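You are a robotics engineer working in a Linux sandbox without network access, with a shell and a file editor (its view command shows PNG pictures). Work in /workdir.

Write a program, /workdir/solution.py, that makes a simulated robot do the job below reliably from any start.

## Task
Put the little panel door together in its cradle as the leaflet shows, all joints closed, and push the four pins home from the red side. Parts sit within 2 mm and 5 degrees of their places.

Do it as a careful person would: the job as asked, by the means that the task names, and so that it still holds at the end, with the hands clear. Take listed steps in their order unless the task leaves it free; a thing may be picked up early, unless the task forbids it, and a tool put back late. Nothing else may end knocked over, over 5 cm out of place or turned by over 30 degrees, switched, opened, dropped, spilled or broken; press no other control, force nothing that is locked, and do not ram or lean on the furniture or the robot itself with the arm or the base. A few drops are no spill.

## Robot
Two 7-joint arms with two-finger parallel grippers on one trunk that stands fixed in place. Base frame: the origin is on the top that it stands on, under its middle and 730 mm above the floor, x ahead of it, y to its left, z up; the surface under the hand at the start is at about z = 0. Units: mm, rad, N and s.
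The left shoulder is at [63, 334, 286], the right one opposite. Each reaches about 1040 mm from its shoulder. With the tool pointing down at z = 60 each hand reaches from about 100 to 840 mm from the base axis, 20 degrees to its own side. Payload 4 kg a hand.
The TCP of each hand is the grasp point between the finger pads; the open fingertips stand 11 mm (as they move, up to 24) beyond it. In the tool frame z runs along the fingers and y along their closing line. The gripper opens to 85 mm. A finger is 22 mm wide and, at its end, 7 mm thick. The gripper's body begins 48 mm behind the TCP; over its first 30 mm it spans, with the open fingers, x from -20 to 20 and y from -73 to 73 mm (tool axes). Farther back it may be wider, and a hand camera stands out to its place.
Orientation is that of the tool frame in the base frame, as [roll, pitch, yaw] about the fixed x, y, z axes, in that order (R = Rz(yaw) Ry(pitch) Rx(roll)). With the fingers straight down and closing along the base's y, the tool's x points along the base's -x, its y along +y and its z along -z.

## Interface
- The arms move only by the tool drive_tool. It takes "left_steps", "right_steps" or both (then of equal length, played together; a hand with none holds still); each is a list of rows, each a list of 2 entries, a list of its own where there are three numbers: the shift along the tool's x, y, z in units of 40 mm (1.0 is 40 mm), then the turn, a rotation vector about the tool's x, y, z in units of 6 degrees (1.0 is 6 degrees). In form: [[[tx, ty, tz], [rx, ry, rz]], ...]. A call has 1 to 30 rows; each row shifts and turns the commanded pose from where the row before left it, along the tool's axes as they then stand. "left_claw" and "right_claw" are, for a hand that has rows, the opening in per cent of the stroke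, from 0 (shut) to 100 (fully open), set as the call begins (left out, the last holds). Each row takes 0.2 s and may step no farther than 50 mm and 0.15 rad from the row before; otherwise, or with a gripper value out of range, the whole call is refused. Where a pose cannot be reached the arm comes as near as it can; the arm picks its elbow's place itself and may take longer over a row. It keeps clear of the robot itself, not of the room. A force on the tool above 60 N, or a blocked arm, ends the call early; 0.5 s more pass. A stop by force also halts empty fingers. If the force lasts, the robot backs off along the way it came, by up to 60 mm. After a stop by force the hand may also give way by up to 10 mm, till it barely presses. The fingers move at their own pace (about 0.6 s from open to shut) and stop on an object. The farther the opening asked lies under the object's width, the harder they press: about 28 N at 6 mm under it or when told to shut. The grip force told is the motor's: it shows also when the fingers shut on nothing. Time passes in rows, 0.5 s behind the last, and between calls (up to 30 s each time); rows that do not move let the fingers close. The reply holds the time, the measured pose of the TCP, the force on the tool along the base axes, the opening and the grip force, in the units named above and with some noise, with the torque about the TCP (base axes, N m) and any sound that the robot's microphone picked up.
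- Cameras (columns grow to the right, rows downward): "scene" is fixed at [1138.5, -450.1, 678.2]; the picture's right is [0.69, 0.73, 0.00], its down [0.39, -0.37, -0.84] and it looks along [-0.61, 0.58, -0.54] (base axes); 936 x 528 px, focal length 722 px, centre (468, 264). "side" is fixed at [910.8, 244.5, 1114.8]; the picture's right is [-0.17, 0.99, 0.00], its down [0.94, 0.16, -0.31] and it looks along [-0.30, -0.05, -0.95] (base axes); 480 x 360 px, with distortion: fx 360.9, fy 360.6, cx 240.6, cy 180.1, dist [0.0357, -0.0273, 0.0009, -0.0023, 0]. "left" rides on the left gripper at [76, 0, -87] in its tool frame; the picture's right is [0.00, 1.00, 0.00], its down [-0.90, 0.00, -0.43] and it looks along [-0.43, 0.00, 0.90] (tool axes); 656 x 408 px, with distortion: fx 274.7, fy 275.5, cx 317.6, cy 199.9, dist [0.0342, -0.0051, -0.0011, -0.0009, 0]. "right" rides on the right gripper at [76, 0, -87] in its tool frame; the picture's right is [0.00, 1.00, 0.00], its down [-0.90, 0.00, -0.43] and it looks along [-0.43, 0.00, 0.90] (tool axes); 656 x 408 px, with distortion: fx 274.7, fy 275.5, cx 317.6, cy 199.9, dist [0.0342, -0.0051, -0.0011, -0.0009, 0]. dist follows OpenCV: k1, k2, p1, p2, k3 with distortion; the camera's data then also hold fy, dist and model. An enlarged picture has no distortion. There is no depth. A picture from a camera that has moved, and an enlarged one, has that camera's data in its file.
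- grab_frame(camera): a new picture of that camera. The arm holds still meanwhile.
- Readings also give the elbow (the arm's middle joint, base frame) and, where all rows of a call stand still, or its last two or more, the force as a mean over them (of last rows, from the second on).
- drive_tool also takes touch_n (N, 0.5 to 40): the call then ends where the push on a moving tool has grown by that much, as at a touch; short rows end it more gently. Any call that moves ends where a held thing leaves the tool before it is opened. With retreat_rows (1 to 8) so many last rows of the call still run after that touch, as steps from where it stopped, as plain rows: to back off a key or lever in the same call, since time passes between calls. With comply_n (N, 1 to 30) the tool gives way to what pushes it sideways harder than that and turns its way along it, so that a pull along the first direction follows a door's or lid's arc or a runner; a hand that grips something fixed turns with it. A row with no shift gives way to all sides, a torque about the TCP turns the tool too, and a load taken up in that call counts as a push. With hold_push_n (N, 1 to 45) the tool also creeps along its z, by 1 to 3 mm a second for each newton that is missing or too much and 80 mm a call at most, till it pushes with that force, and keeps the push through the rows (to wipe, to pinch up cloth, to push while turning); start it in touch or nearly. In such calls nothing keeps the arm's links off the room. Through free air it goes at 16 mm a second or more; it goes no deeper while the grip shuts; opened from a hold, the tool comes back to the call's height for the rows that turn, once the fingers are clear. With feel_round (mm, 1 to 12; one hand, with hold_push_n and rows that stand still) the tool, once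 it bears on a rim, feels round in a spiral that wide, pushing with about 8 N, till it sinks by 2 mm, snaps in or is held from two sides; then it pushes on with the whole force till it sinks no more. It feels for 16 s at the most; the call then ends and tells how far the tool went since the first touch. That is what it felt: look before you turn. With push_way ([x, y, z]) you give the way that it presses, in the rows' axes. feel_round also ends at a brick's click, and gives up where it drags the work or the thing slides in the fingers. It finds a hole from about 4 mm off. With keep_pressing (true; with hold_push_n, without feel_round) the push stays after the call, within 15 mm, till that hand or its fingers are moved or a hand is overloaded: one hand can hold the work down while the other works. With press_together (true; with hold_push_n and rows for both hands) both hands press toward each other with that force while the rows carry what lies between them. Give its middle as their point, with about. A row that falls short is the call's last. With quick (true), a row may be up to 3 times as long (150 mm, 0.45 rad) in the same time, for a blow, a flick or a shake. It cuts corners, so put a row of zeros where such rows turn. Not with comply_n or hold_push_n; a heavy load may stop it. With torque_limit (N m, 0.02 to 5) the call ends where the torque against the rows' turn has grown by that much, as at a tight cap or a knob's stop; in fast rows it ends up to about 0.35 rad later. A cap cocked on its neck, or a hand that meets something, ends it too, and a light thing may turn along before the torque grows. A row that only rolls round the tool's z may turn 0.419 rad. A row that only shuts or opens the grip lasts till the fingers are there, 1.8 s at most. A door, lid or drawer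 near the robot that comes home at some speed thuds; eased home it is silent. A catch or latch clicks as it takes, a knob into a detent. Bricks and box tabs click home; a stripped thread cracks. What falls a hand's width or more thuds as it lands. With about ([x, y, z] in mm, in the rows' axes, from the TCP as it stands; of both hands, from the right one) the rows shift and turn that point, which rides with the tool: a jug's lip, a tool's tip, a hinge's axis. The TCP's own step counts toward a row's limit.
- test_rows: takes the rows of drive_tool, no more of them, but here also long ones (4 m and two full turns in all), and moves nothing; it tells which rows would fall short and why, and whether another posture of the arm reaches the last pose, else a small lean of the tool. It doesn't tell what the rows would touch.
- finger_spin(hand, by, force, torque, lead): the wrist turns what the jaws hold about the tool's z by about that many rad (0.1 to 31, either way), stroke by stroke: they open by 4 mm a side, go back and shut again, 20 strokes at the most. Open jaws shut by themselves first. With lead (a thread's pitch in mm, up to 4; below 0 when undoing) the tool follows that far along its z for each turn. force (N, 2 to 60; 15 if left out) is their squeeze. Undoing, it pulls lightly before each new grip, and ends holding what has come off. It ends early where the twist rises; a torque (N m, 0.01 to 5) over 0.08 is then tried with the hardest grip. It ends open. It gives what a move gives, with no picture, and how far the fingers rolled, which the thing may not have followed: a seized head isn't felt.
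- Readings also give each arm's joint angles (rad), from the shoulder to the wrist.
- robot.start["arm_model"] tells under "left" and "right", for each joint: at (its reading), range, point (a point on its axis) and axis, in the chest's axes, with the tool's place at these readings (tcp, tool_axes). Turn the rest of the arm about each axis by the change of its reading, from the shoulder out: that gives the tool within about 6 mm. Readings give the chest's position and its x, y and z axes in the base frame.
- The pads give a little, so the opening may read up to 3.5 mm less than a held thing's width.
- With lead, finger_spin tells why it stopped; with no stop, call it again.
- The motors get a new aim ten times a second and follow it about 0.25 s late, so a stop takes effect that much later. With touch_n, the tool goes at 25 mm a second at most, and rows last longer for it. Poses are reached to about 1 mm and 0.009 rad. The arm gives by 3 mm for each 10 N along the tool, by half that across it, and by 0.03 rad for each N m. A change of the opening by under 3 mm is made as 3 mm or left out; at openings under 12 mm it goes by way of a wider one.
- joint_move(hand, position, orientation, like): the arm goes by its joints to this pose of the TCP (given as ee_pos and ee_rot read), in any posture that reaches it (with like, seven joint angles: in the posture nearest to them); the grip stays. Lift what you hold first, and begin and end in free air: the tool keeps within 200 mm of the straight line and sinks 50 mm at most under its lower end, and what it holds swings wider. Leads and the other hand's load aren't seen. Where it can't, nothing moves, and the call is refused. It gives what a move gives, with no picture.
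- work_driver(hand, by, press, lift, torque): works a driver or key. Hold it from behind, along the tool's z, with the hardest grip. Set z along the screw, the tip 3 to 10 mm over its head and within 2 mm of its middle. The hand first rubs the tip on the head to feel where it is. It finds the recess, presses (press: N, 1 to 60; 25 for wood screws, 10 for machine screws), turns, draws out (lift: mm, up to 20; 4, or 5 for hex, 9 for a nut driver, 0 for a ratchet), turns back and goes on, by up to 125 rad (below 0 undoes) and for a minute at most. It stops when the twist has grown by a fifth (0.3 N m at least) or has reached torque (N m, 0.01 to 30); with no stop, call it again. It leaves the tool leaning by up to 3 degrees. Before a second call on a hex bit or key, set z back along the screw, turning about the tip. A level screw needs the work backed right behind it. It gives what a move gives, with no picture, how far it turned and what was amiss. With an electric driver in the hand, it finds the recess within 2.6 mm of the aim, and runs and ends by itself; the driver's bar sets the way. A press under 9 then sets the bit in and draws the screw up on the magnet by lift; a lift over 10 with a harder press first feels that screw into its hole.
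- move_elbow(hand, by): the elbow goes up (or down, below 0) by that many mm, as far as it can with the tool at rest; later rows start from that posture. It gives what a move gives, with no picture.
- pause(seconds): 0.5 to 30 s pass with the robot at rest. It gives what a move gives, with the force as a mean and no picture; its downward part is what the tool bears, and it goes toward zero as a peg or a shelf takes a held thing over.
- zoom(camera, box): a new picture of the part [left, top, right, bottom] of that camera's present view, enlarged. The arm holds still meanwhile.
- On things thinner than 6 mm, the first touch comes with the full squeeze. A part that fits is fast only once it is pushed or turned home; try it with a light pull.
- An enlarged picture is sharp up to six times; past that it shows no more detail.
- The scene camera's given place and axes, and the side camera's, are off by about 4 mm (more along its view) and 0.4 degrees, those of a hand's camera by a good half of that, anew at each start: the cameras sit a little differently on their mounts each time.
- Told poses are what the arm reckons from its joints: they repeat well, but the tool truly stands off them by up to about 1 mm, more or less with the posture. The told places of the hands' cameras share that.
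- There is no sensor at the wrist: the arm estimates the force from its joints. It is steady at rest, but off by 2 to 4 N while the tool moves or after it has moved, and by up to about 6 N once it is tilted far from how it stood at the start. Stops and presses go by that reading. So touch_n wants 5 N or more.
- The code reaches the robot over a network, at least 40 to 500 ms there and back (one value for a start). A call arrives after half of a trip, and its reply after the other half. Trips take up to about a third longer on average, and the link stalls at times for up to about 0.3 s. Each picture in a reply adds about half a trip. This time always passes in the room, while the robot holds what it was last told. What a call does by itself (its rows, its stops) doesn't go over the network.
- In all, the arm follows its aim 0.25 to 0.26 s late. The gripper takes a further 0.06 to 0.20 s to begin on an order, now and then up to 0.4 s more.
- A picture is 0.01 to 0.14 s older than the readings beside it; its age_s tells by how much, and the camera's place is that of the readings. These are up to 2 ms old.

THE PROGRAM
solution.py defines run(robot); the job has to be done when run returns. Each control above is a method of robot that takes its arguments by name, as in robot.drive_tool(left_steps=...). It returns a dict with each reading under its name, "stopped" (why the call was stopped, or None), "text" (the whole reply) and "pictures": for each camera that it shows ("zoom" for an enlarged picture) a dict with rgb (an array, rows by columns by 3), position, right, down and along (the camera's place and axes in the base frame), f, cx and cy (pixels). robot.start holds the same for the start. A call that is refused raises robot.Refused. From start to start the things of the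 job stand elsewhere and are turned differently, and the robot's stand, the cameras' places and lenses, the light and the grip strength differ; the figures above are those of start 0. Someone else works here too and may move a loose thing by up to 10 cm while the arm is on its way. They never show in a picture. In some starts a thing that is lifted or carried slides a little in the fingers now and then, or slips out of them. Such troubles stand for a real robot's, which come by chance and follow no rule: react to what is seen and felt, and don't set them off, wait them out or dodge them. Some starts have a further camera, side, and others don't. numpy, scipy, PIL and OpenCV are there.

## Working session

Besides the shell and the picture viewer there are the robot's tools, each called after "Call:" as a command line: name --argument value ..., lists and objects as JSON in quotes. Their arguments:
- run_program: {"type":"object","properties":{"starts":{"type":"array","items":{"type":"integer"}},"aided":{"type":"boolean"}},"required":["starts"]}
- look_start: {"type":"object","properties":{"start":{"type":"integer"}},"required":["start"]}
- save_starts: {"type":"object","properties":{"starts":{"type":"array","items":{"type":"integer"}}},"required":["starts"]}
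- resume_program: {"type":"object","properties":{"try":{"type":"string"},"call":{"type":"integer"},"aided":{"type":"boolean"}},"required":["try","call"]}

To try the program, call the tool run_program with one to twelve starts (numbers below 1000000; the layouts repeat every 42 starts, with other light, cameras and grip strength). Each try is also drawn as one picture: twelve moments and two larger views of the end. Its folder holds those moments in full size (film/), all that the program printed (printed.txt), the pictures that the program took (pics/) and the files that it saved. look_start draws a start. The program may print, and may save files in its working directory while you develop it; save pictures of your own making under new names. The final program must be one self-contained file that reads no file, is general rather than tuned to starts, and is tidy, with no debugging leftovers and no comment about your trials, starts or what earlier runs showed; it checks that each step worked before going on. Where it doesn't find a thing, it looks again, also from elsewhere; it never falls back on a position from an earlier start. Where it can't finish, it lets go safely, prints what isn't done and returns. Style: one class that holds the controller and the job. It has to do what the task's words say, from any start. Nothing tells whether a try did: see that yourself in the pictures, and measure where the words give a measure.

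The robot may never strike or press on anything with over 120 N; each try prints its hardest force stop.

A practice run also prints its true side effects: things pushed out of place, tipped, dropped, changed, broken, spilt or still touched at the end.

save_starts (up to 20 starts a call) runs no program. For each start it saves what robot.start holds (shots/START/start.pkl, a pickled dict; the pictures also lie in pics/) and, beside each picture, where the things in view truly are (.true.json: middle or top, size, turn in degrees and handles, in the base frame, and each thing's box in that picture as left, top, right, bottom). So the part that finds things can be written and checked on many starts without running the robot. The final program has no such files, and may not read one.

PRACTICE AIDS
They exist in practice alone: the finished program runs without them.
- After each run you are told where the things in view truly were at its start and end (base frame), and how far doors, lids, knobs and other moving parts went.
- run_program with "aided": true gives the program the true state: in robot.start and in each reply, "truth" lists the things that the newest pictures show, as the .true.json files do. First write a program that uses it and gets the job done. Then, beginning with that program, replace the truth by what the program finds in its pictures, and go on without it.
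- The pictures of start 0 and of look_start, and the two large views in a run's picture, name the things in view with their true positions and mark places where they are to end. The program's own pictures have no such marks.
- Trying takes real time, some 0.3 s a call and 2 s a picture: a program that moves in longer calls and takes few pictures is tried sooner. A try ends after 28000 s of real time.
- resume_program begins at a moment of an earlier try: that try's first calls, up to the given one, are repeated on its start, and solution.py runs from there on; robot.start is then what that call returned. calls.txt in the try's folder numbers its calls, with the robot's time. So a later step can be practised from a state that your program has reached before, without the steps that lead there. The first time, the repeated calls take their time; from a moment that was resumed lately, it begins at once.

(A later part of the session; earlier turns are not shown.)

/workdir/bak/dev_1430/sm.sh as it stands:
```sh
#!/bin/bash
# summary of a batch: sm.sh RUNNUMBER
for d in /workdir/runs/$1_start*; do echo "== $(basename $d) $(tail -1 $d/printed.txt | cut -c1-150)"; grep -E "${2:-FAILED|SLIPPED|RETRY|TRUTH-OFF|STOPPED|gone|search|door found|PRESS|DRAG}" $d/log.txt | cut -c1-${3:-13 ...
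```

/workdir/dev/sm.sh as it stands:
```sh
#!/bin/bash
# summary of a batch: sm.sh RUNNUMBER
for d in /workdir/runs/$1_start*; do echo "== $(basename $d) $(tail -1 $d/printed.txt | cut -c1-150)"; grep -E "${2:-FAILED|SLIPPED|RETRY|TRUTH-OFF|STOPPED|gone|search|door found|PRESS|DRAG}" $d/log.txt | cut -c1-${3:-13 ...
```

```bash
cd /workdir && sed -n '/^def identify/,/^def hidden_support/p' dev/d_find.py; grep -n "\.out\b" dev/[b-h]_*.py | grep -v "stop.out\|put.out\|take.out\|place.out"; dev/sm.sh 034 "FAILED|SLIPPED|RETRY|STOPPED|gone|door found|PRESS|DRAG|wide|board found|SCOOP" 150 22 | grep -v Traceback
```

```text
def identify(part, views, screens):
    """The variant of a stile or rail that its grooves and holes point to, and by how much it leads."""
    if part.kind == "stile":
        along = np.r_[-100:-18:6, 20:101:6][:, None] * X
        signs = [groove_sign(part, views, screens, s * 18 * Z, along) for s in (1, -1)]
        pattern = [(1, -1), (-1, 1)]
    else:
        signs = [groove_sign(part, views, screens, s * 18 * X, np.r_[-52:53:4][:, None] * Z) for s in (1, -1)]
        signs.append(hole_sign(part, views, screens))
        pattern = [(1, 1, -1), (1, -1, 1), (-1, 1, 1)]
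    odds = np.array(pattern) @ np.tanh(np.array(signs) / 2)
    return variants(part)[odds.argmax()], np.diff(np.sort(odds))[-1]


def revise(part, variant):
    """Makes the part that variant of itself; tells whether this changes it."""
    changed = variant.kind != part.kind or apart(variant.T, part.T)[1] > 1
    if changed:
        vars(part).update(vars(variant))
    return changed


def hidden_support(part, views, known):
dev/g_plan.py:83:        if part.out is not None:
dev/g_plan.py:84:            return stop_on(part.T, part.out)
dev/h_job.py:205:        part.out, self.doubts = None, 0
dev/h_job.py:485:                part.out = self.stop_at(place).out
dev/h_job.py:491:                place.part, part.out = None, self.stop_at(place).out
== 034_start50 The door is assembled and pinned.
207 DRAG end rail [849.0 347.2 25.4] [-22.5 39.0 0.0] 0.00 -7.25
234 DRAG end rail [837.3 432.4 20.5] [-39.0 22.5 0.0] 0.00 -9.36
260 DRAG end rail [822.3 459.5 18.2] [-45.0 0.0 0.0] 0.00 -9.40
392   wide 0.64 0.61 [-2.2 15.3 -0.3][0.1 -0.1 -0.4]
412   wide 0.62 0.62 [-0.1 -0.0 0.0][-0.0 0.1 0.0]
415   wide 0.64 0.64 [0.0 0.0 0.0][0.0 -0.0 -0.0]
499 PRESS second lower pin left 0.85 [inf inf 1.0 1.9 0.4 0.4 0.1 0.3 0.5 0.0 4.6 2.2] [0.2 0.5 -0.8]
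== 034_start52 Stopped: cannot find the second upper pin. Not done: second upper pin
119 STOPPED joint_move stopped (left hand): the held thing left the tool; the commanded pose is now the measured one
119 FAILED centre rail
119 SLIPPED centre rail [484.9 -180.0 100.9] 0.00
133 gone pin [410.4 -154.2 16.7]
379   wide 0.66 0.61 [-7.3 -7.9 1.2][4.1 -3.9 -0.1]
499 PRESS second lower pin right 7.48 [inf inf inf inf 3.7 4.2 0.5 inf 0.8 inf inf inf] [0.0 0.8 -0.6]
513 FAILED pin
== 034_start57 The door is assembled and pinned.
565 RETRY second upper pin
598 PRESS second upper pin left 14.93 [inf inf inf inf inf inf inf inf 1.1 1.2 3.4 1.0] [-0.0 -0.9 -0.5]
612 PRESS second upper pin left 12.88 [inf inf inf inf inf inf inf inf 1.0 1.2 3.4 1.0] [0.0 -0.9 -0.5]
626 FAILED pin
654 RETRY second upper pin
681 PRESS second upper pin left 16.21 [inf inf inf inf inf inf inf inf 1.1 1.2 3.4 1.0] [-0.0 -0.9 -0.5]
695 FAILED pin
735 PRESS second upper pin left 12.21 [inf inf inf inf inf inf inf inf 1.0 1.2 3.4 1.0] [-0.0 -0.9 -0.5]
749 PRESS second upper pin left 9.72 [inf inf inf inf inf inf inf inf 1.0 1.2 3.4 1.0] [0.0 -0.9 -0.5]
763 PRESS second upper pin left 8.53 [inf inf inf inf inf inf inf inf 1.0 1.2 3.4 1.0] [0.0 -0.9 -0.5]
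777 PRESS second upper pin left 6.65 [inf inf inf inf inf inf inf inf 1.0 1.2 3.4 1.0] [0.0 -0.9 -0.5]
791 PRESS second upper pin left 3.60 [inf inf inf inf inf inf inf inf 1.0 1.2 3.4 1.0] [-0.3 -0.3 -0.9]
== 034_start58 The door is assembled and pinned.
479 FAILED pin
== 034_start59 The door is assembled and pinned.
97 door found [[ -0.61  -0.79   0.   619.72]
97 FAILED stile
249   wide 0.62 0.74 [-0.5 -0.7 -2.7][-0.5 1.0 0.3]
331   wide 0.65 0.65 [-0.1 -0.0 -0.1][-0.0 0.1 0.1]
422 STOPPED drive_tool stopped in row 3 (left hand): the held thing left the tool; the commanded pose is now the measured one
422 FAILED pin
422 SLIPPED pin [524.7 -46.1 30.5] 0.00
596 PRESS first upper pin left 3.00 [inf inf inf inf inf inf 0.5 inf 0.5 0.0 3.5 1.0] [0.1 -0.5 -0.8]
== 034_start60 The door is assembled and pinned.
100 RETRY bottom stile
133   wide 0.65 0.61 [0.8 0.4 -0.0][0.5 -0.8 0.4]
495 PRESS second upper pin left 1.07 [inf inf 0.2 0.4 0.0 0.0 0.1 0.0 0.5 0.0 3.4 1.0] [0.2 -0.9 -0.4]
== 034_start61 The door is assembled and pinned.
== 034_start62 The door is assembled and pinned.
118 STOPPED drive_tool stopped in row 7 (left hand): the held thing left the tool; the commanded pose is now the measured one
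118 FAILED end rail
118 SLIPPED end rail [383.4 574.5 83.6] 25.50
121   wide 0.11 0.29 [12.0 2.4 -61.6][0.2 -2.3 -0.3]
500 RETRY first lower pin
514 RETRY first lower pin
528 RETRY first lower pin
542 RETRY first lower pin
556 RETRY first lower pin
570 RETRY first lower pin
573 FAILED pin
600 STOPPED joint_move stopped (right hand): the held thing left the tool; the commanded pose is now the measured one
600 FAILED pin
600 SLIPPED pin [229.1 -158.2 79.2] 0.00
702 PRESS first upper pin right 6.93 [inf inf inf inf inf inf inf inf 1.0 0.9 3.5 1.0] [-0.3 1.0 -0.0]
717 PRESS first upper pin right 3.85 [inf inf inf inf inf inf inf inf 0.8 0.8 3.5 1.0] [-0.3 0.9 -0.3]
820 PRESS first upper pin right 0.75 [inf inf inf inf inf inf inf inf 1.0 0.9 3.5 1.0] [-0.3 1.0 -0.0]
839 PRESS second upper pin left 0.89 [inf inf inf inf inf inf inf inf inf inf 3.4 1.2] [0.0 -0.7 -0.7]
== 034_start63 The door is assembled and pinned.
335   wide 0.65 0.66 [0.1 -0.1 0.0][0.1 -0.0 0.1]
346   wide 0.62 0.65 [0.2 1.9 -4.7][0.3 -0.1 -0.1]
499 PRESS second upper pin left 3.11 [inf inf 0.6 0.2 0.0 0.0 0.1 0.0 0.5 0.0 3.4 1.0] [0.7 0.7 -0.2]
== 034_start64 The door is assembled and pinned.
254 DRAG centre rail [713.2 211.8 35.0] [77.9 45.0 0.0] 0.00 inf
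254 DRAG centre rail [734.0 223.0 35.1] [77.9 45.0 0.0] 0.00 inf
254 DRAG centre rail [692.5 200.7 35.0] [77.9 45.0 0.0] 0.00 inf
254 DRAG centre rail [754.8 234.1 35.1] [77.9 45.0 0.0] 0.00 inf
254 DRAG centre rail [671.7 189.5 35.0] [77.9 45.0 0.0] 0.00 inf
254 DRAG centre rail [713.2 211.8 35.0] [77.9 -45.0 0.0] -0.00 inf
254 DRAG centre rail [692.5 200.7 35.0] [77.9 -45.0 0.0] -0.00 inf
254 DRAG centre rail [713.2 211.8 35.0] [90.0 0.0 0.0] 0.00 inf
254 DRAG centre rail [734.0 223.0 35.1] [90.0 0.0 0.0] 0.00 inf
254 DRAG centre rail [692.5 200.7 35.0] [90.0 0.0 0.0] 0.00 inf
254 DRAG centre rail [754.8 234.1 35.1] [90.0 0.0 0.0] 0.00 inf
254 DRAG centre rail [671.7 189.5 35.0] [90.0 0.0 0.0] 0.00 inf
254 DRAG centre rail [754.8 234.1 35.1] [-77.9 -45.0 0.0] 0.00 inf
254 DRAG centre rail [713.2 211.8 35.0] [-22.5 -39.0 0.0] 0.00 inf
254 DRAG centre rail [734.0 223.0 35.1] [-39.0 -22.5 0.0] 0.00 inf
254 DRAG centre rail [692.5 200.7 35.0] [-22.5 -39.0 0.0] 0.00 inf
254 DRAG centre rail [671.7 189.5 35.0] [-22.5 -39.0 0.0] 0.00 inf
254 DRAG centre rail [754.8 234.1 35.1] [-39.0 -22.5 0.0] 0.00 -9.56
283 DRAG centre rail [672.1 185.5 28.3] [-39.0 -22.5 0.0] -0.00 inf
283 DRAG centre rail [672.1 185.5 28.3] [-77.9 -45.0 0.0] -0.00 inf
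283 DRAG centre rail [691.7 198.7 28.4] [-77.9 -45.0 0.0] -0.00 inf
283 DRAG centre rail [652.5 172.4 28.2] [-77.9 -45.0 0.0] -0.00 inf
== 034_start65 Stopped: cannot find the first upper pin. Not done: first upper pin, second upper pin
460 FAILED pin
473 FAILED pin
539 FAILED pin
553 gone pin [746.3 -187.6 7.5]
== 034_start67 The door is assembled and pinned.
205 FAILED end rail
270   wide 0.52 0.52 [-0.0 -0.1 0.2][-0.4 0.0 -0.1]
346   wide 0.63 0.61 [-16.5 -0.2 -9.5][-0.2 1.9 -0.7]
511 PRESS second upper pin left 3.81 [0.1 0.1 0.0 0.0 0.0 0.0 0.2 0.0 0.5 0.0 3.5 1.0] [0.3 -0.9 -0.4]
574 PRESS first upper pin left 6.57 [2.0 2.0 0.0 0.0 0.0 0.0 0.2 0.0 0.5 0.0 3.5 1.0] [0.5 -0.9 0.0]
590 PRESS first upper pin left 4.75 [2.0 2.0 0.0 0.0 0.0 0.0 0.2 0.0 0.5 0.0 3.5 1.0] [0.5 -0.9 0.0]
```

```bash
cd /workdir && cat build.sh && wc -l dev/*.py && ls runs | tail -20
```

```text
#!/bin/bash
cd /workdir/dev && cat a_geom.py b_shapes.py c_vision.py d_find.py d_grasp.py e_motion.py f_survey.py g_plan.py h_job.py y_debug.py ${1:-z_run.py} > ../solution.py && cd .. && python3 -c "
import time; t=time.time(); import solution; print('import %.1fs'%(time.time()-t), {k:len(v.G) for k,v in solution.GRASPS.items()})"
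   169 dev/a_geom.py
   289 dev/b_shapes.py
    60 dev/base.py
   257 dev/c_vision.py
    30 dev/col.py
    19 dev/col2.py
   419 dev/d_find.py
   122 dev/d_grasp.py
    31 dev/e1.py
   262 dev/e_motion.py
   193 dev/f_survey.py
    12 dev/fl.py
    13 dev/fl2.py
    15 dev/fo.py
    10 dev/fo2.py
   185 dev/g_plan.py
    16 dev/gh.py
    22 dev/gr.py
    25 dev/gr2.py
    46 dev/gr3.py
   639 dev/h_job.py
    20 dev/ih.py
    11 dev/k.py
    27 dev/ld.py
    23 dev/lf.py
    14 dev/lf2.py
    12 dev/lf3.py
    27 dev/lm.py
    15 dev/lm2.py
    30 dev/lw.py
    31 dev/lw2.py
   119 dev/m.py
    14 dev/m1.py
     8 dev/m2.py
    18 dev/m3.py
    16 dev/m4.py
   182 dev/old_g_job.py
    25 dev/p1.py
    15 dev/pn.py
    15 dev/pn2.py
    17 dev/r25.py
    16 dev/rg.py
    12 dev/rt.py
    12 dev/rt2.py
     8 dev/rt3.py
    15 dev/sheet.py
    22 dev/st1.py
    10 dev/t1.py
    13 dev/top.py
    40 dev/tri.py
     3 dev/v1.py
     7 dev/v2.py
     8 dev/v3.py
     9 dev/v4.py
    15 dev/v5.py
    18 dev/v6.py
    18 dev/v7.py
    16 dev/w1.py
     5 dev/w2.py
     6 dev/w3.py
    14 dev/w4.py
    12 dev/w5.py
    17 dev/w6.py
     5 dev/w7.py
    85 dev/y_debug.py
    48 dev/z_collect.py
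     4 dev/z_run.py
     6 dev/z_scoop.py
  3917 total
033_start59
033_start60
033_start61
033_start62
033_start63
033_start64
033_start65
033_start66
034_start50
034_start52
034_start57
034_start58
034_start59
034_start60
034_start61
034_start62
034_start63
034_start64
034_start65
034_start67
```

```bash
cd /workdir && cat dev/h_job.py | sed -n 1,330p
```

```text
    # ------------------------------------------------------------ measuring a part

    def overview(self, centre, radius):
        """A view from the scene camera, enlarged round the ball that is given."""
        robot = [placed(self.tool(hand), hand_boxes(self.opening(hand))) for hand in HANDS]
        robot += [link_boxes(self.arms[hand], self.joints(hand)) for hand in HANDS]
        picture = self.zoom("scene", camera_pose(self.lens["scene"]), centre, radius)
        return view_of(picture, self.mount_fix["scene"], self.casts["scene"][0], np.concatenate(robot))

    def register(self, view, parts):
        """Corrects the scene camera's pose by these parts in its view; tells whether they show well enough."""
        seen, screens, at_door = [thing(part.kind, part.T) for part in parts], self.screens(*parts), parts[0] is self.cradle
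        for shift, angle in ((2, 0.15),) if self.registered and at_door else ((9, 0.4), (3, 0.4)):
            fit(seen, [view], screens, freedom(shift, angle))
        share, amount = edge_support(seen, [view], screens)
        log("  scene", step_to(parts[0].T, seen[0].T), share, amount)
        shown = share > 0.55 and amount > 60
        if shown or at_door:
            view.T = parts[0].T @ inverse(seen[0].T) @ view.T
        if shown and at_door:
            self.mount_fix["scene"], self.registered = inverse(view.told) @ view.T, True
        return shown

    def measure(self, hand, part, views, freedoms):
        """Fits a part in or near the hand; one that is held may also have swung or sunk far between the pads."""
        screens, hold, tool = self.screens(part), self.held[hand], self.tool(hand)
        dbg = part.T
        keep("sight", (views, part.kind, part.T, [(t.kind, t.T) for t in self.things if t is not part], self.tool(hand), freedoms))
        part.share = refit([part], views, screens, freedoms, 0.8)
        if hold and part.share < 0.66 and len(views) > 1:
            pads, sinking = tool @ pose(p=8 * Z), tool[2, 1] * tool[:3, 1] - Z
            tried = [thing(part.kind, shifted(pads @ pose(turn(angle * DEG * Y)) @ inverse(pads) @ part.T, drop * sinking))
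                     for angle, drop in product(range(-60, 61, 20), (0, SAG))]
            for seen, free in product(tried, self.slides(hand, 9, 2)):
                fit([seen], views, screens, free)
                seen.share = edge_support([seen], views, screens)[0]
            best = max(tried, key=lambda seen: seen.share)
            log("  wide", part.share, best.share, step_to(part.T, best.T))
            if best.share > max(part.share + 0.08, 0.6):
                part.T, part.share = best.T, best.share
        if part.kind == "pin" and colour_support(part, views, screens) < -0.35:
            part.share = 0.0
        log("  part", step_to(dbg, part.T), [edge_support([part], [v], self.screens(part)) for v in views])
        for dbg, v in zip(("own", "far"), views): picture(dbg, v, self.things)
        if hold:
            hold.in_tool = inverse(tool) @ part.T

    def check_load(self, hand):
        """Measures the part in the hand, and the board that is nearest to it."""
        part = self.held[hand].part
        board, middle = self.nearest_board(part.T), part.T[:3, 3]
        own, far = self.shoot(hand, middle, part.shape.radius + 45), self.overview(middle - 40 * Z, part.shape.radius + 110)
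        self.follow(board, [own])
        views = [own, far] if self.register(far, [board]) or self.registered else [own]
        self.measure(hand, part, views, self.slides(hand, 4, 12))

    def sight(self, hand, part, place, freedoms):
        """Measures the door, and a part at or near its place in it; returns the views, or None if the door is not there."""
        door = [self.cradle, *self.placed_parts()]
        middle, radius, screens = part.T[:3, 3], part.shape.radius + 45, self.screens(*door)
        own = self.shoot(hand, middle, radius)
        far = self.overview((middle + self.stop_at(place).T[:3, 3]) / 2, radius + 50)
        blind = self.registered and edge_support(door, [own], screens)[1] < 40
        views = [own, far] if blind else [own]
        dbg = self.cradle.T
        share = refit(door, views, screens, NUDGED, 0.6)
        log("  door", step_to(dbg, self.cradle.T), edge_support(door, views, screens), blind)
        if share > DOUBTFUL and not blind and self.register(far, door):
            views.append(far)
        elif min(share, edge_support(door, [own, far], screens)[0]) < DOUBTFUL:
            picture("own", own, self.things), picture("far", far, self.things)
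            return None
        if door[1:]:
            fit(door[1:], views, self.screens(*door[1:]),
                freedom((0.4, 0.3, 0.15), (0.4, 0.05, 0.1), self.cradle.T[:3, :3]), search=False)
        self.measure(hand, part, views, freedoms)
        return views

    def depth_in(self, hand, place):
        """How deep the held pin is in its hole, allowing for how far the door has leant or slid away before it."""
        stop, door = self.stop_at(place), self.placed_parts()
        seen, at = [thing(part.kind, part.T) for part in door], stop.T[:3, 3]
        views = [self.shoot(hand, at, 75)] + ([self.overview(at, 120)] if self.registered else [])
        keep("depth", (views, [(t.kind, t.T) for t in door], self.screens(*door), at, self.cradle.T))
        share = refit(seen, views, self.screens(*door), [freedom((0.4, slide, 0.5), (lean, 0.05, lean / 4), self.cradle.T[:3, :3])
                                                         for slide, lean in ((0.5, 0.3), (1.5, 2.2), (5, 2.2))], 1)
        off = self.held[hand].part.T[:3, 3] - apply(seen[0].T @ inverse(door[0].T), at)
        log("  depth", place.depth - off @ unit(stop.out), "nominal", place.depth - (self.held[hand].part.T[:3, 3] - at) @ unit(stop.out), share, truths(self)[:80])
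        return place.depth - off @ unit(stop.out) if share > DOUBTFUL else 0.0

    def slides(self, hand, *sizes):
        """Freedoms of a part between the hand's pads, each by so many mm and degrees."""
        return [freedom((size, 0.4, size), (0.4, size, 0.4), self.tool(hand)[:3, :3]) for size in sizes]

    def nearest_as(self, part, T):
        """The pose that stands for T by the part's symmetry and is nearest to the part's own."""
        if part.kind == "pin":
            return pose(turn(np.cross(part.T[:3, 2], T[:3, 2])) @ part.T[:3, :3], T[:3, 3])
        return min((T @ same for same in part.shape.same), key=lambda option: apart(option, part.T)[1])

    def offsets(self, part, place):
        """How far the part's ends stand proud of their places, and how far they lie aside of its way in."""
        stop = self.stop_at(place)
        size = np.abs(part.shape.corners).max(0)
        ends = np.array([-1, 1])[:, None] * size * (size == size.max())
        off = apply(part.T, ends) - apply(self.nearest_as(part, stop.T), ends)
        proud = off @ unit(stop.out)
        return proud, np.linalg.norm(off - proud[:, None] * unit(stop.out), axis=1)

    def misfit(self, part, place, short=0.0):
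        """How far the part's ends lie, at the most, from where they belong that far short of its place."""
        proud, aside = self.offsets(part, place)
        return max(np.abs(proud - short).max(), 0.5 * (aside.max() - 1.5))

    # ------------------------------------------------------------ taking and leaving

    def settle(self, hand, T):
        """Takes out what the joints' friction has left of a move to T."""
        for _ in range(3):
            distance, angle = apart(self.tool(hand), T)
            if distance > 0.35 or angle > 0.003:
                self.move(hand, between(self.tool(hand), T, 0.8 if distance < 1.5 else 1), 10)

    def advance(self, hand, T, pace, force):
        """Goes toward T at pace mm a row till the push has grown by force, and eases off; returns the distance left."""
        distance, angle = apart(self.tool(hand), T)
        rows = int(np.ceil(max(distance / pace, angle / 0.05, 1)))
        finished = self.drive(hand, between(self.tool(hand), T, np.arange(1, rows + 1) / rows), touch_n=force)
        left = apart(self.tool(hand), T)[0]
        log("    advance", finished, left, self.force(hand), self.opening(hand))
        if finished and left > 2:
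            self.drive(hand, between(T, self.tool(hand), [0.3, 0.6, 0.9]), start=T)
        return left

    def roomy_opening(self, hand, part, T, width):
        """The widest opening at which the hand can come to T or leave it."""
        fixed, way = self.obstacles(hand, part), T @ pose(p=-np.arange(0, 70, 15)[:, None] * Z)
        openings = width + np.arange(7, 24, 2)
        gaps = np.array([clearance(placed(way, hand_boxes(opening)), fixed).min() for opening in openings])
        return openings[gaps >= min(gaps[0] - 0.3, 3)].max()

    def holding(self, hand):
        """Whether the part is still between the fingers."""
        return bool(self.held[hand]) and self.opening(hand) > 0.4 * self.held[hand].width

    def gripping(self, hand):
        """Whether the part is held by the faces that were meant."""
        return bool(self.held[hand]) and abs(self.opening(hand) - self.held[hand].width) < 3.5

    def release(self, hand):
        """Opens the hand and draws it back along its axis."""
        hold, self.held[hand] = self.held[hand], None
        self.set_opening(hand, self.roomy_opening(hand, hold.part, self.tool(hand), max(hold.width, self.opening(hand))))
        self.move(hand, self.tool(hand) @ pose(p=-BACK * Z), 20)

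    def look_again(self, hand, part, enough):
        """Measures the part from the open hand behind it; tells whether it still lies about where it did."""
        views, screens = [self.shoot(hand, part.T[:3, 3], part.shape.radius + 25)], self.screens(part)
        dbg = part.T
        keep("hover", (views, part.kind, part.T, screens))
        angle = min(1 / DEG / part.shape.radius, 3)
        share = refit([part], views, screens, [freedom((s, s, 0.7), (angle, angle, s * angle)) for s in (2, 5)], 0.65)
        log("hover", part.kind, step_to(dbg, part.T), share, edge_support([part], views, screens)[1], colour_support(part, views, screens))
        picture("hover", views[0], self.things)
        if share > max(enough - 0.09 * self.doubts, 0.35):
            return True
        self.doubts += 1
        self.forget(part)
        return False

    def take(self, leg):
        """Grasps the part and lifts it clear; tells whether it is in the hand."""
        hand, part, giver = leg.hand, leg.part, other_hand(leg.hand)
        if not leg.take.aloft:
            self.use(hand)
        if not self.travel(hand, leg.take.tool @ pose(p=-BACK * Z), leg.take.q):
            return False
        self.set_opening(hand, leg.width + 45)
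        grasp = inverse(self.nearest_as(part, leg.take.T)) @ leg.take.tool
        if not self.look_again(hand, part, 0.58):
            return False
        self.set_opening(hand, self.roomy_opening(hand, part, part.T @ grasp, leg.width))
        self.advance(hand, part.T @ grasp @ pose(p=-45 * Z), 5, 12)
        if not self.look_again(hand, part, 0.42):
            self.move(hand, part.T @ grasp @ pose(p=-BACK * Z), 20)
            return False
        seen, T = part.T, part.T @ grasp
        self.settle(hand, T @ pose(p=-45 * Z))
        if self.advance(hand, T, 4, 10) < 4:
            self.set_opening(hand, 0)
        log("closed", step_to(T, self.tool(hand)), self.opening(hand), self.force(hand))
        in_tool = inverse(self.tool(hand)) @ seen
        in_tool[1, 3] = (inverse(T) @ seen)[1, 3]
        self.held[hand] = Record(part=part, in_tool=in_tool, width=leg.width)
        if not self.gripping(hand):
            missed = not self.holding(hand)
            self.release(hand)
            if missed:
                self.forget(part)
            return False
        if leg.take.aloft:
            self.release(giver)
            self.park(giver)
        part.out, self.doubts = None, 0
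        self.move(hand, shifted(self.tool(hand), leg.take.out), 12)
        return self.gripping(hand)

    def tool_for(self, hand, T):
        """The tool's pose that holds its part at T."""
        return self.nearest_as(self.held[hand].part, T) @ inverse(self.held[hand].in_tool)

    def set_down(self, leg):
        """Lays the part on a board, feeling for it, and with a panel for its stand's slot; tells whether it is there."""
        hand, part, board = leg.hand, leg.part, self.nearest_board(leg.put.T)
        on_board = inverse(board.T) @ leg.put.T
        self.check_load(hand)
        rest = board.T @ on_board
        for aside in (0, 1.5, -1.5) if part.kind == "panel" else (0,):
            T = self.tool_for(hand, rest @ pose(p=aside * Y))
            self.move(hand, shifted(T, 45 * Z))
            self.settle(hand, shifted(T, 45 * Z))
            if self.advance(hand, shifted(T, 6 * Z), 3, 8) < 3:
                self.advance(hand, shifted(T, -4 * Z), 1, 6)
                break
            log("RETRY rest")
        if not self.holding(hand):
            return False
        self.release(hand)
        part.T = shifted(leg.put.after @ inverse(leg.put.T) @ self.nearest_as(part, rest), (part.T - rest)[:3, 3] * (1, 1, 0))
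        return True

    def put_down(self, hand):
        """Frees the hand: lays its part on a board, or failing that lowers it onto what is under it."""
        if self.holding(hand) and not self.gripping(hand):
            self.move(hand, shifted(self.tool(hand), 45 * Z), 10)
            self.check_load(hand)
        for leg in self.plan_aside(self.held[hand].part, [self.present_hold(hand)]) if self.holding(hand) else ():
            if self.travel(hand, shifted(leg.put.tool, leg.put.out), leg.put.q) and self.set_down(leg):
                return
        if self.holding(hand):
            self.advance(hand, shifted(self.tool(hand), -self.tool(hand)[2, 3] * Z), 5, 6)
        self.release(hand)

    def easiest(self, runs, tolls, fixed, opening, least):
        """Of runs of tool poses, the easiest that leaves the hand that much room: its hand, number, posture and cost."""
        free = np.nonzero(clearance(placed(runs, hand_boxes(opening)), fixed, 5).min(1) > least)[0]
        options = [Record(hand=hand, number=i, q=q, cost=cost + tolls[i]) for hand in HANDS if len(free)
                   for i, q, cost in zip(free, *self.reach(hand, runs[free], fixed))]
        return min(options, key=lambda option: option.cost, default=Record(number=0, cost=np.inf))

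    def ways_to_drag(self, part):
        """Spots on the part's top with level shifts and turns about them, first those that make it easiest to pick up.

        A panel is turned by the fingers; another part only swivels where it would brush against something.
        """
        fixed, start, body, rated = self.screens(part), part.T, part.shape.boxes[-(part.kind == "panel")], []
        size, shares, panel = body[3, :3], np.linspace(0, 1, 7)[:, None], part.kind == "panel"
        for offset, length, k in product((0,) if panel else (0, 0.4, -0.4, 0.8, -0.8), (45, 90), range(12)):
            spot = apply(start, body[:3, 3] + offset * size * (size == size.max()))
            spot, way = spot + Z * (size / np.maximum(np.abs(start[2, :3]), 0.01)).min(), length * turn(k * 30 * DEG * Z) @ X
            for angle in (0, 20, -20, 40, -40):
                path = pose(turn(shares * angle * DEG * Z), spot + shares * way) @ shifted(start, -spot)
                gaps = clearance(placed(shifted(path, 3 * Z), part.shape.boxes), fixed)
                if gaps.min() > min(gaps[0], 0) - 1 - abs(angle) / 5 and gaps[-1] > min(gaps[0], 0) - 1:
                    part.T = path[-1]
                    ease = self.plan_scoop(part).cost if panel else min(
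                        take.total[take.tool[:, 2, 2] < -0.62].min(initial=np.inf) for take in self.takes(part))
                    rated.append((min(ease, 30 + np.linalg.norm(part.T[:3, 3]) / 20) + length / 60 + abs(angle) / 10
                                  + 2 * abs(offset) + self.off_table(part.T[:3, 3]) / 10, spot, way, angle * DEG * panel))
                    if not panel:
                        break
        part.T = start
        return [entry[1:] for entry in sorted(rated, key=lambda entry: entry[0])]

    def drag(self, part):
        """Draws a part that cannot be picked up to a better place, under the tips of the fingers."""
        leans = np.array([(0, 0, 0)] + [lean * DEG * turn(k * 30 * DEG * Z) @ X for lean in (20, 38) for k in range(12)])
        turns, opening = (turn(leans)[:, None] @ pointing_down(np.arange(12) * 30 * DEG)).reshape(-1, 3, 3), 0.0
        if part.kind == "panel":
            along, opening = part.T[:3, 2], 60.0
            turns = np.array([frame(turn(lean * DEG * along) @ (along[2] * along - Z), sign * along)
                              for lean, sign in product((0, 20, -20, 38, -38), (1, -1))])
        shares = np.linspace(0, 1, 16)[:, None]
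        for spot, way, angle in self.ways_to_drag(part):
            moves = pose(turn(1.5 * angle * shares * Z), spot + 1.15 * shares * way) @ pose(p=-spot)
            runs = moves @ pose(turns, spot - fingertip(opening) * turns[:, :, 2])[:, None]
            runs = np.concatenate([shifted(runs[:, :1], 60 * Z), runs, shifted(runs[:, -1:], 60 * Z)], 1)
            best = self.easiest(runs[:, [0, 1, 4, 7, 10, 13, 16, 17]], 10 * turns[:, 2, 2], self.obstacles("left", part), opening, 3)
            log("DRAG", part.kind, spot, way, angle / DEG, best.cost)
            if np.isfinite(best.cost):
                hand, (start, *run, _) = best.hand, runs[best.number]
                self.use(hand)
                self.set_opening(hand, opening)
                if self.travel(hand, start, best.q):
                    self.advance(hand, shifted(run[0], -12 * Z), 3, 6)
                    spy(self, "drag", spot)
                    self.drive(hand, run, start=run[0], hold_push_n=8, push_way=list(-run[0][2, :3]))
                    log("  dragged", self.reading["stopped"], self.tool(hand)[:3, 3] - run[0][:3, 3], self.force(hand))
                    spy(self, "drag", spot)
                    self.move(hand, shifted(self.tool(hand), 60 * Z), 15)
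                    part.T = shifted(part.T, way)
                    return

    def backstops(self, panel, end):
        """Paths along which a level panel can be pushed by this end till its other end lies flat against a side face."""
        ahead, shares = end[:3, 2], np.linspace(0, 1, 8)[:, None]
        corners = apply(end, [(side * 45.6, 0, PANEL_LENGTH) for side in (-1, 1)])
        for B, k, sign in product(boxes_of([self.cradle, *self.boards]), (0, 1), (1, -1)):
            inward = sign * B[:3, k]
            if end[2, 1] < 0.997 or ahead @ inward < np.cos(30 * DEG) or abs(end[2, 3] - B[2, 3]) > B[3, 2] - 1:
                continue
            corner = corners[(corners @ inward).argmax()]
            length = ((B[:3, 3] - corner) @ inward - B[3, k]) / (ahead @ inward)
            angle, pivot = np.arcsin(np.cross(ahead, inward)[2]), corner + length * ahead
            path = np.r_[shifted(end, shares * length * ahead), pose(turn(shares * angle * Z), pivot) @ shifted(end, -corner)]
            touch = apply(path[-1], [(x, 0, PANEL_LENGTH) for x in (-12, 12)] + [(0, 0, PANEL_LENGTH)])
            touch[2] += (pivot - touch[2]) * (abs(angle) > 5 * DEG)
            if (-4 < length < 130 and np.abs((touch - B[:3, 3]) @ B[:3, 1 - k]).max() < B[3, 1 - k]
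                    and clearance(placed(shifted(path @ inverse(end) @ panel.T, 3 * Z), panel.shape.boxes),
                                  self.screens(panel)).min() > -4):
                yield path, abs(length) / 50 + 8 * abs(angle)

    def plan_scoop(self, panel):
        """The best way to tip a flat panel up: with a finger well under a raised end, or against a backstop."""
        ways, tolls, fixed = [], [], self.obstacles("left", panel)
        for end in (end for end in panel.T @ PANEL_ENDS if end[2, 1] > 0):
            options = [(np.repeat([end], 16, 0), slope, 7.0, 8 * slope) for slope in (25 * DEG, 38 * DEG)]
            options += [(path, 68 * DEG, 2.0, 4 + toll) for path, toll in self.backstops(panel, end)]
            for (path, slope, bite, toll), aside, roll in product(options, (0, 10, -10), (0, np.pi)):
```

```bash
cd /workdir && cat dev/h_job.py | sed -n 330,700p
```

```text
            for (path, slope, bite, toll), aside, roll in product(options, (0, 10, -10), (0, np.pi)):
                ways.append((path @ pose(p=aside * X), slope, roll, bite))
                tolls.append(toll + abs(aside) / 5)
        runs = np.array([scooping(*way)[[0, 0, 1, 4, 8, 12, 16, 20, 26, 32, 38, -1]] for way in ways])
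        runs[:, 0] = runs[:, 0] @ pose(p=-BACK * Z)
        best = self.easiest(runs, np.array(tolls), fixed, SCOOP_OPENING, -1.0)
        best.way = ways[best.number]
        return best

    def scoop(self, panel, plan):
        """Picks up a panel that lies too flat for a grasp; tells whether it is in the hand."""
        hand, (path, slope, roll, bite), before = plan.hand, plan.way, panel.T
        log("SCOOP", hand, plan.cost, path[0, :3, 3], path[0, :3, 2], path[-1, :3, 3], path[-1, :3, 2], slope / DEG, bite)
        self.use(hand)
        self.set_opening(hand, SCOOP_OPENING)
        start = scooping(*plan.way)[0]
        if not (self.travel(hand, start @ pose(p=-BACK * Z), plan.q) and self.look_again(hand, panel, 0.45)):
            return False
        short = (panel.T @ inverse(before) @ path[0] - path[0])[:3, 3] @ path[0, :3, 2]
        start = shifted(start, min(short, 0) * path[0, :3, 2])
        self.move(hand, start @ pose(p=-10 * Z), 15)
        bite += 4.5 - self.advance(hand, start @ pose(p=6 * Z), 1, 5)
        tools = scooping(path, slope, roll, bite)
        log("  bite", bite, short, self.force(hand))
        spy(self, "scoop", panel.T[:3, 3], 110)
        self.drive(hand, tools[:25], touch_n=20)
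        log("  third", self.reading["stopped"], self.force(hand))
        spy(self, "scoop", panel.T[:3, 3], 110)
        self.drive(hand, tools[25:], touch_n=20)
        spy(self, "scoop", panel.T[:3, 3], 110)
        self.set_opening(hand, 0)
        in_tool = pose(p=((inverse(start) @ panel.T)[0, 3], 0, 42))
        self.held[hand] = Record(part=panel, in_tool=in_tool, width=13.8)
        log("  scooped", self.opening(hand), self.reading["stopped"], in_tool[:3, 3])
        if not self.gripping(hand):
            self.release(hand)
            return False
        self.move(hand, shifted(self.tool(hand), 70 * Z), 12)
        return True

    # ------------------------------------------------------------ fitting

    def line_up(self, hand, place, short, offset=0 * X):
        """The tool's pose that holds its part that far short of the place."""
        stop = self.stop_at(place)
        return self.tool_for(hand, shifted(stop.T, short * unit(stop.out) + self.cradle.T[:3, :3] @ offset))

    def check_hold(self, hand, place):
        """Measures the door and the part in the hand; tells whether the part can go in as it is held."""
        part = self.held[hand].part
        views = self.sight(hand, part, place, self.slides(hand, 4, 12))
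        if not views:
            self.find_door(hand)
            return False
        if family(part.kind) == "rail":
            best, lead = identify(part, views, self.screens(part))
            log("  identity", best.kind, apart(best.T, part.T)[1], lead)
            if lead > 1.2 and revise(part, best):
                self.held[hand].in_tool = inverse(self.tool(hand)) @ part.T
                return False
        room = clearance(placed(self.line_up(hand, place, 0), hand_boxes(self.opening(hand) + 5)),
                         self.obstacles(hand))
        log("  room", room)
        return part.share > DOUBTFUL and room > -2.5

    def push_home(self, hand, place, offset):
        """One try at lowering the held part into its place; tells whether it is in."""
        part = self.held[hand].part
        for short, pace, checked in ((place.depth - 10, 1.2, place.yields), (6, 4, False), (-7, 1, True)):
            left = self.advance(hand, self.line_up(hand, place, short, offset * (1, short > 6, 1)), pace, 12)
            if not self.gripping(hand) or left > 3 and short > 6:
                return False
            if checked:
                seen = self.sight(hand, part, place, self.slides(hand, 1.5, 5))
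                log("  misfit", short, self.misfit(part, place, max(short, 0)))
                if not seen or self.misfit(part, place, max(short, 0)) > 5.5:
                    return False
        return True

    def wiggle(self, hand):
        """Circles a little in the plane of the door, so that a pin that has caught finds its way."""
        angle = np.arange(1, 19)[:, None] * 45 * DEG
        circles = np.minimum(0.9 + 0.1 * angle, 14.2 - angle) * (np.cos(angle) * self.cradle.T[:3, 0] + np.sin(angle) * Z)
        self.drive(hand, shifted(self.tool(hand), circles), touch_n=10)

    def push_pin(self, hand, place, offset):
        """One try at pushing the held pin in, by strokes that the door can follow if it binds; tells whether it is in."""
        deep, before = 0.0, -STROKE
        while before + 3 < deep < place.depth - 3 and self.gripping(hand):
            aim = min(deep + STROKE, place.depth + 2.5)
            self.advance(hand, self.line_up(hand, place, place.depth - aim, offset), 1.2, 7)
            before, deep = deep, self.depth_in(hand, place)
            if deep < min(aim - 3, place.depth - 1.2):
                self.wiggle(hand)
                deep = self.depth_in(hand, place)
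        return max(before, deep) > 7.5

    def viewpoints(self, hand, place):
        """Takes a camera to one spot after another from where it sees the place from the red side; yields its hand."""
        outward, distance = 1 if place.T[0, 3] > 0 else -1, 200 + SHAPES[place.kind].radius
        for hand, aside in product((hand, other_hand(hand)), (0.6, -0.6, 0.2)):
            self.use(hand)
            toward = self.cradle.T[:3, :3] @ (aside * outward, -0.45 if place.kind == "pin" else -1, 1)
            if self.face(hand, self.stop_at(place).T[:3, 3], distance, toward):
                yield hand

    def seated(self, hands, place, part, limits):
        """Checks that the part sits home, by a limit for a first look and one for later looks, taken by these hands."""
        place.part, axes = part, self.stop_at(place).T[:3, :3]
        freedoms = [freedom(1.5, 1 / DEG / part.shape.radius), freedom((0.8, 0.8, 8), 1.5 / DEG / part.shape.radius, axes),
                    freedom(6, 4 / DEG / part.shape.radius)]
        for look, hand in zip(range(4), hands):
            part.T, part.share = self.stop_at(place).T, 0.0
            if not self.sight(hand, part, place, freedoms):
                self.find_door(hand)
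            log("RESULT", place.name, part.share, self.misfit(part, place), self.offsets(part, place), truths(self))
            if part.share > DOUBTFUL and self.misfit(part, place) < limits[look > 0]:
                part.T = self.stop_at(place).T
                return True
            if part.share > DOUBTFUL and look:
                break
        return False

    def press(self, part, place):
        """Gives a pin that stands proud one stroke with the shut fingers, if there is a way; returns the hand."""
        stop, proud = self.stop_at(place), self.offsets(part, place)[0].mean()
        self.least_room = ROOMS[0]
        best = min((self.access(hand, part, stop, Record(table=PRESSES, total=PRESSES.cost)) for hand in HANDS),
                   key=lambda access: access.total.min())
        hand, tool, out = best.hand, best.tool[best.total.argmin()], unit(stop.out)
        log("PRESS", place.name, hand, proud, best.total, tool[:3, 2])
        if not np.isfinite(best.total.min()):
            return hand
        self.use(hand)
        self.set_opening(hand, 0)
        if self.travel(hand, shifted(tool, stop.out), best.q[best.total.argmin()]):
            self.move(hand, shifted(tool, (proud + 4) * out), 15)
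            self.settle(hand, shifted(tool, (proud + 4) * out))
            self.advance(hand, shifted(tool, (max(proud, 3) - STROKE) * out), 1, 9)
            spy(self, "press")
            self.move(hand, shifted(tool, stop.out), 10)
        else:
            self.failed[hand].append(tool)
        return hand

    def secure(self, hand, place, part):
        """Tells whether the part is home, after pressing it if it is a pin; else it counts as loose or lost."""
        strokes = 0
        while not self.seated(chain([hand], self.viewpoints(hand, place)), place, part,
                              (1.3, 2.0) if part.kind != "pin" else (0.7, 0.7 + 0.3 * min(strokes, 3))):
            place.part = None
            if part.share < DOUBTFUL:
                self.forget(part)
                return False
            if part.kind != "pin" or self.offsets(part, place)[1].max() > 6 or (strokes := strokes + 1) > 5:
                part.out = self.stop_at(place).out
                return False
            hand = self.press(part, place)
        if family(part.kind) == "rail":
            self.use(hand)
            if self.inspect(hand, part, []):
                place.part, part.out = None, self.stop_at(place).out
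                return False
            part.T = self.stop_at(place).T
        return True

    def insert(self, leg):
        """Lines the part up with its place and pushes it home, feeling to either side where it does not go in."""
        hand, part, place, lengthwise = leg.hand, leg.part, leg.put.place, 0.0
        if not self.check_hold(hand, place):
            return False
        for aside in (0, 0, 1.1, -1.1, 2.2, -2.2):
            self.advance(hand, self.line_up(hand, place, place.depth + 4), 5, 10)
            before = self.cradle.T
            if not (self.gripping(hand) and self.sight(hand, part, place, self.slides(hand, 1.2, 5)) and part.share > DOUBTFUL):
                break
            self.slid += max(apart(before, self.cradle.T)[0] - 2, 0)
            if self.slid > SLIDE:
                break
            offset = aside * np.cross(place.out, X) + lengthwise * X
            self.settle(hand, self.line_up(hand, place, place.depth + 4, offset))
            if (self.push_pin if part.kind == "pin" else self.push_home)(hand, place, offset):
                self.release(hand)
                return self.secure(hand, place, part)
            log("RETRY", place.name)
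            spy(self, place.name)
            if not self.gripping(hand):
                break
            if place is self.steps[0][0]:    # an end that has caught on the cradle's stop stands high
                lengthwise -= np.clip(25 * part.T[2, 0] * (part.T[:3, 0] @ self.cradle.T[:3, 0]), -1, 1)
            self.withdraw(hand, place, 10)
        if self.holding(hand):
            self.withdraw(hand, place, HOVER)
        return False

    def withdraw(self, hand, place, clear):
        """Draws the held part straight out till it is that far clear of its way in."""
        stop = self.stop_at(place)
        out = unit(stop.out)
        way = place.depth + clear - (self.held[hand].part.T - stop.T)[:3, 3] @ out
        self.move(hand, shifted(self.tool(hand), max(way, 0) * out), 5)

    # ------------------------------------------------------------ the job

    def carry_out(self, leg):
        """Does one leg; tells whether it went as planned."""
        hand, put = leg.hand, leg.put
        if not (self.held[hand] or self.take(leg)):
            return False
        if not (self.travel(hand, shifted(put.tool, put.out), put.q) and self.gripping(hand)):
            return False
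        if put.aloft:
            self.check_load(hand)
        return put.aloft or (self.insert(leg) if put.place else self.set_down(leg))

    def recover(self, leg):
        """After a leg that went wrong: finds the part again if it has moved or slipped in the hand."""
        part, place = leg.part, leg.put.place
        last_seen = part.T[:3, 3]
        for hand in HANDS:
            if self.held[hand] and not self.gripping(hand):
                log("SLIPPED", part.kind, part.T[:3, 3], self.opening(hand))
                self.put_down(hand)
                if place and self.misfit(part, place) < place.depth + HOVER + 10:
                    self.secure(hand, place, part)
                else:
                    self.forget(part)
        if among(part, self.things):
            self.failed[leg.hand] += [leg.put.tool if self.held[leg.hand] else leg.take.tool]
        else:
            self.search(last_seen, [family(part.kind)])

    def fill(self, step):
        """Fills the places of one step."""
        tries, self.reviewed = 6 + 4 * len(step), False
        while places := [place for place in step if not place.part]:
            if (tries := tries - 1) < 0 or self.slid > SLIDE:
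                raise Stuck("the " + places[0].name + " does not go in")
            legs = self.plan(places) or self.make_room(places)
            log("PLAN", places[0].name, [(l.hand, l.put.place and l.put.place.name, np.array(l.terms), l.width, l.take.tool[:3, 2], l.put.tool[:3, 2]) for l in legs], self.least_room, self.reading["time"])
            failed = next((leg for leg in legs if not self.carry_out(leg)), None)
            if failed:
                log("FAILED", failed.part.kind)
                self.recover(failed)
            checkpoint(self, places[0].name)

    def make_room(self, places):
        """Where no plan is open: puts down what is held, moves a part that is in the way, or looks at the parts anew."""
        for hand in HANDS:
            if self.held[hand]:
                self.put_down(hand)
                return []
        for other in (other for place in places for other in self.blockers(place)):
            if legs := self.plan_aside(other, self.takes(other)):
                return legs
        name = family(places[0].kind)
        wanted = [part for part in self.loose_parts() if any(place.kind == part.kind for place in places)]
        wanted.sort(key=lambda part: -part.T[2, 3])
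        for part, other in product(wanted, self.loose_parts()):
            if other is not part and other.kind != "panel" and apart(part.T, other.T)[0] < 250:
                self.forget(other)
                freed = any(np.isfinite(take.cost).any() for take in self.takes(part))
                self.things.append(other)
                if freed and (legs := self.plan_aside(other, self.takes(other))):
                    return legs
        if wanted and name == "panel" and np.isfinite((plan := self.plan_scoop(wanted[0])).cost):
            if self.scoop(wanted[0], plan):
                return []
        elif wanted and self.reviewed:
            self.drag(wanted[0])
        self.reviewed = True
        near = (wanted or [self.boards[name in ("rail", "panel")]])[0].T[:3, 3]
        self.things = [t for t in self.things if family(t.kind) != name or not among(t, self.loose_parts())]
        if not self.search(near, [name]):
            raise Stuck("cannot find the " + places[0].name)
        return []

    def check_pins(self):
        """Looks at each pin once more; tells whether all sit home."""
        nearer, places = self.nearer_hand(self.cradle.T[:3, 3]), self.steps[-2] + self.steps[-1]
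        return all([self.secure(hand, place, place.part) for place in places
                    for hand in islice(self.viewpoints(nearer, place), 1)])

    def assemble(self):
        for _ in range(3):
            for step in self.steps:
                self.fill(step)
            if self.check_pins():
                return
        raise Stuck("the pins do not stay home")

    def finish(self):
        """Puts down what the hands still hold and takes them clear."""
        for hand in HANDS:
            if self.held[hand]:
                self.put_down(hand)
        for hand in HANDS:
            self.park(hand)

    def run(self):
        try:
            if not self.things:
                self.survey()
                checkpoint(self, "survey")
            self.assemble()
            print("The door is assembled and pinned.")
        except (Stuck, self.robot.Refused) as trouble:
            print(f"Stopped: {trouble}. Not done:",
                  ", ".join(place.name for step in self.steps for place in step if not place.part))
        self.finish()
```

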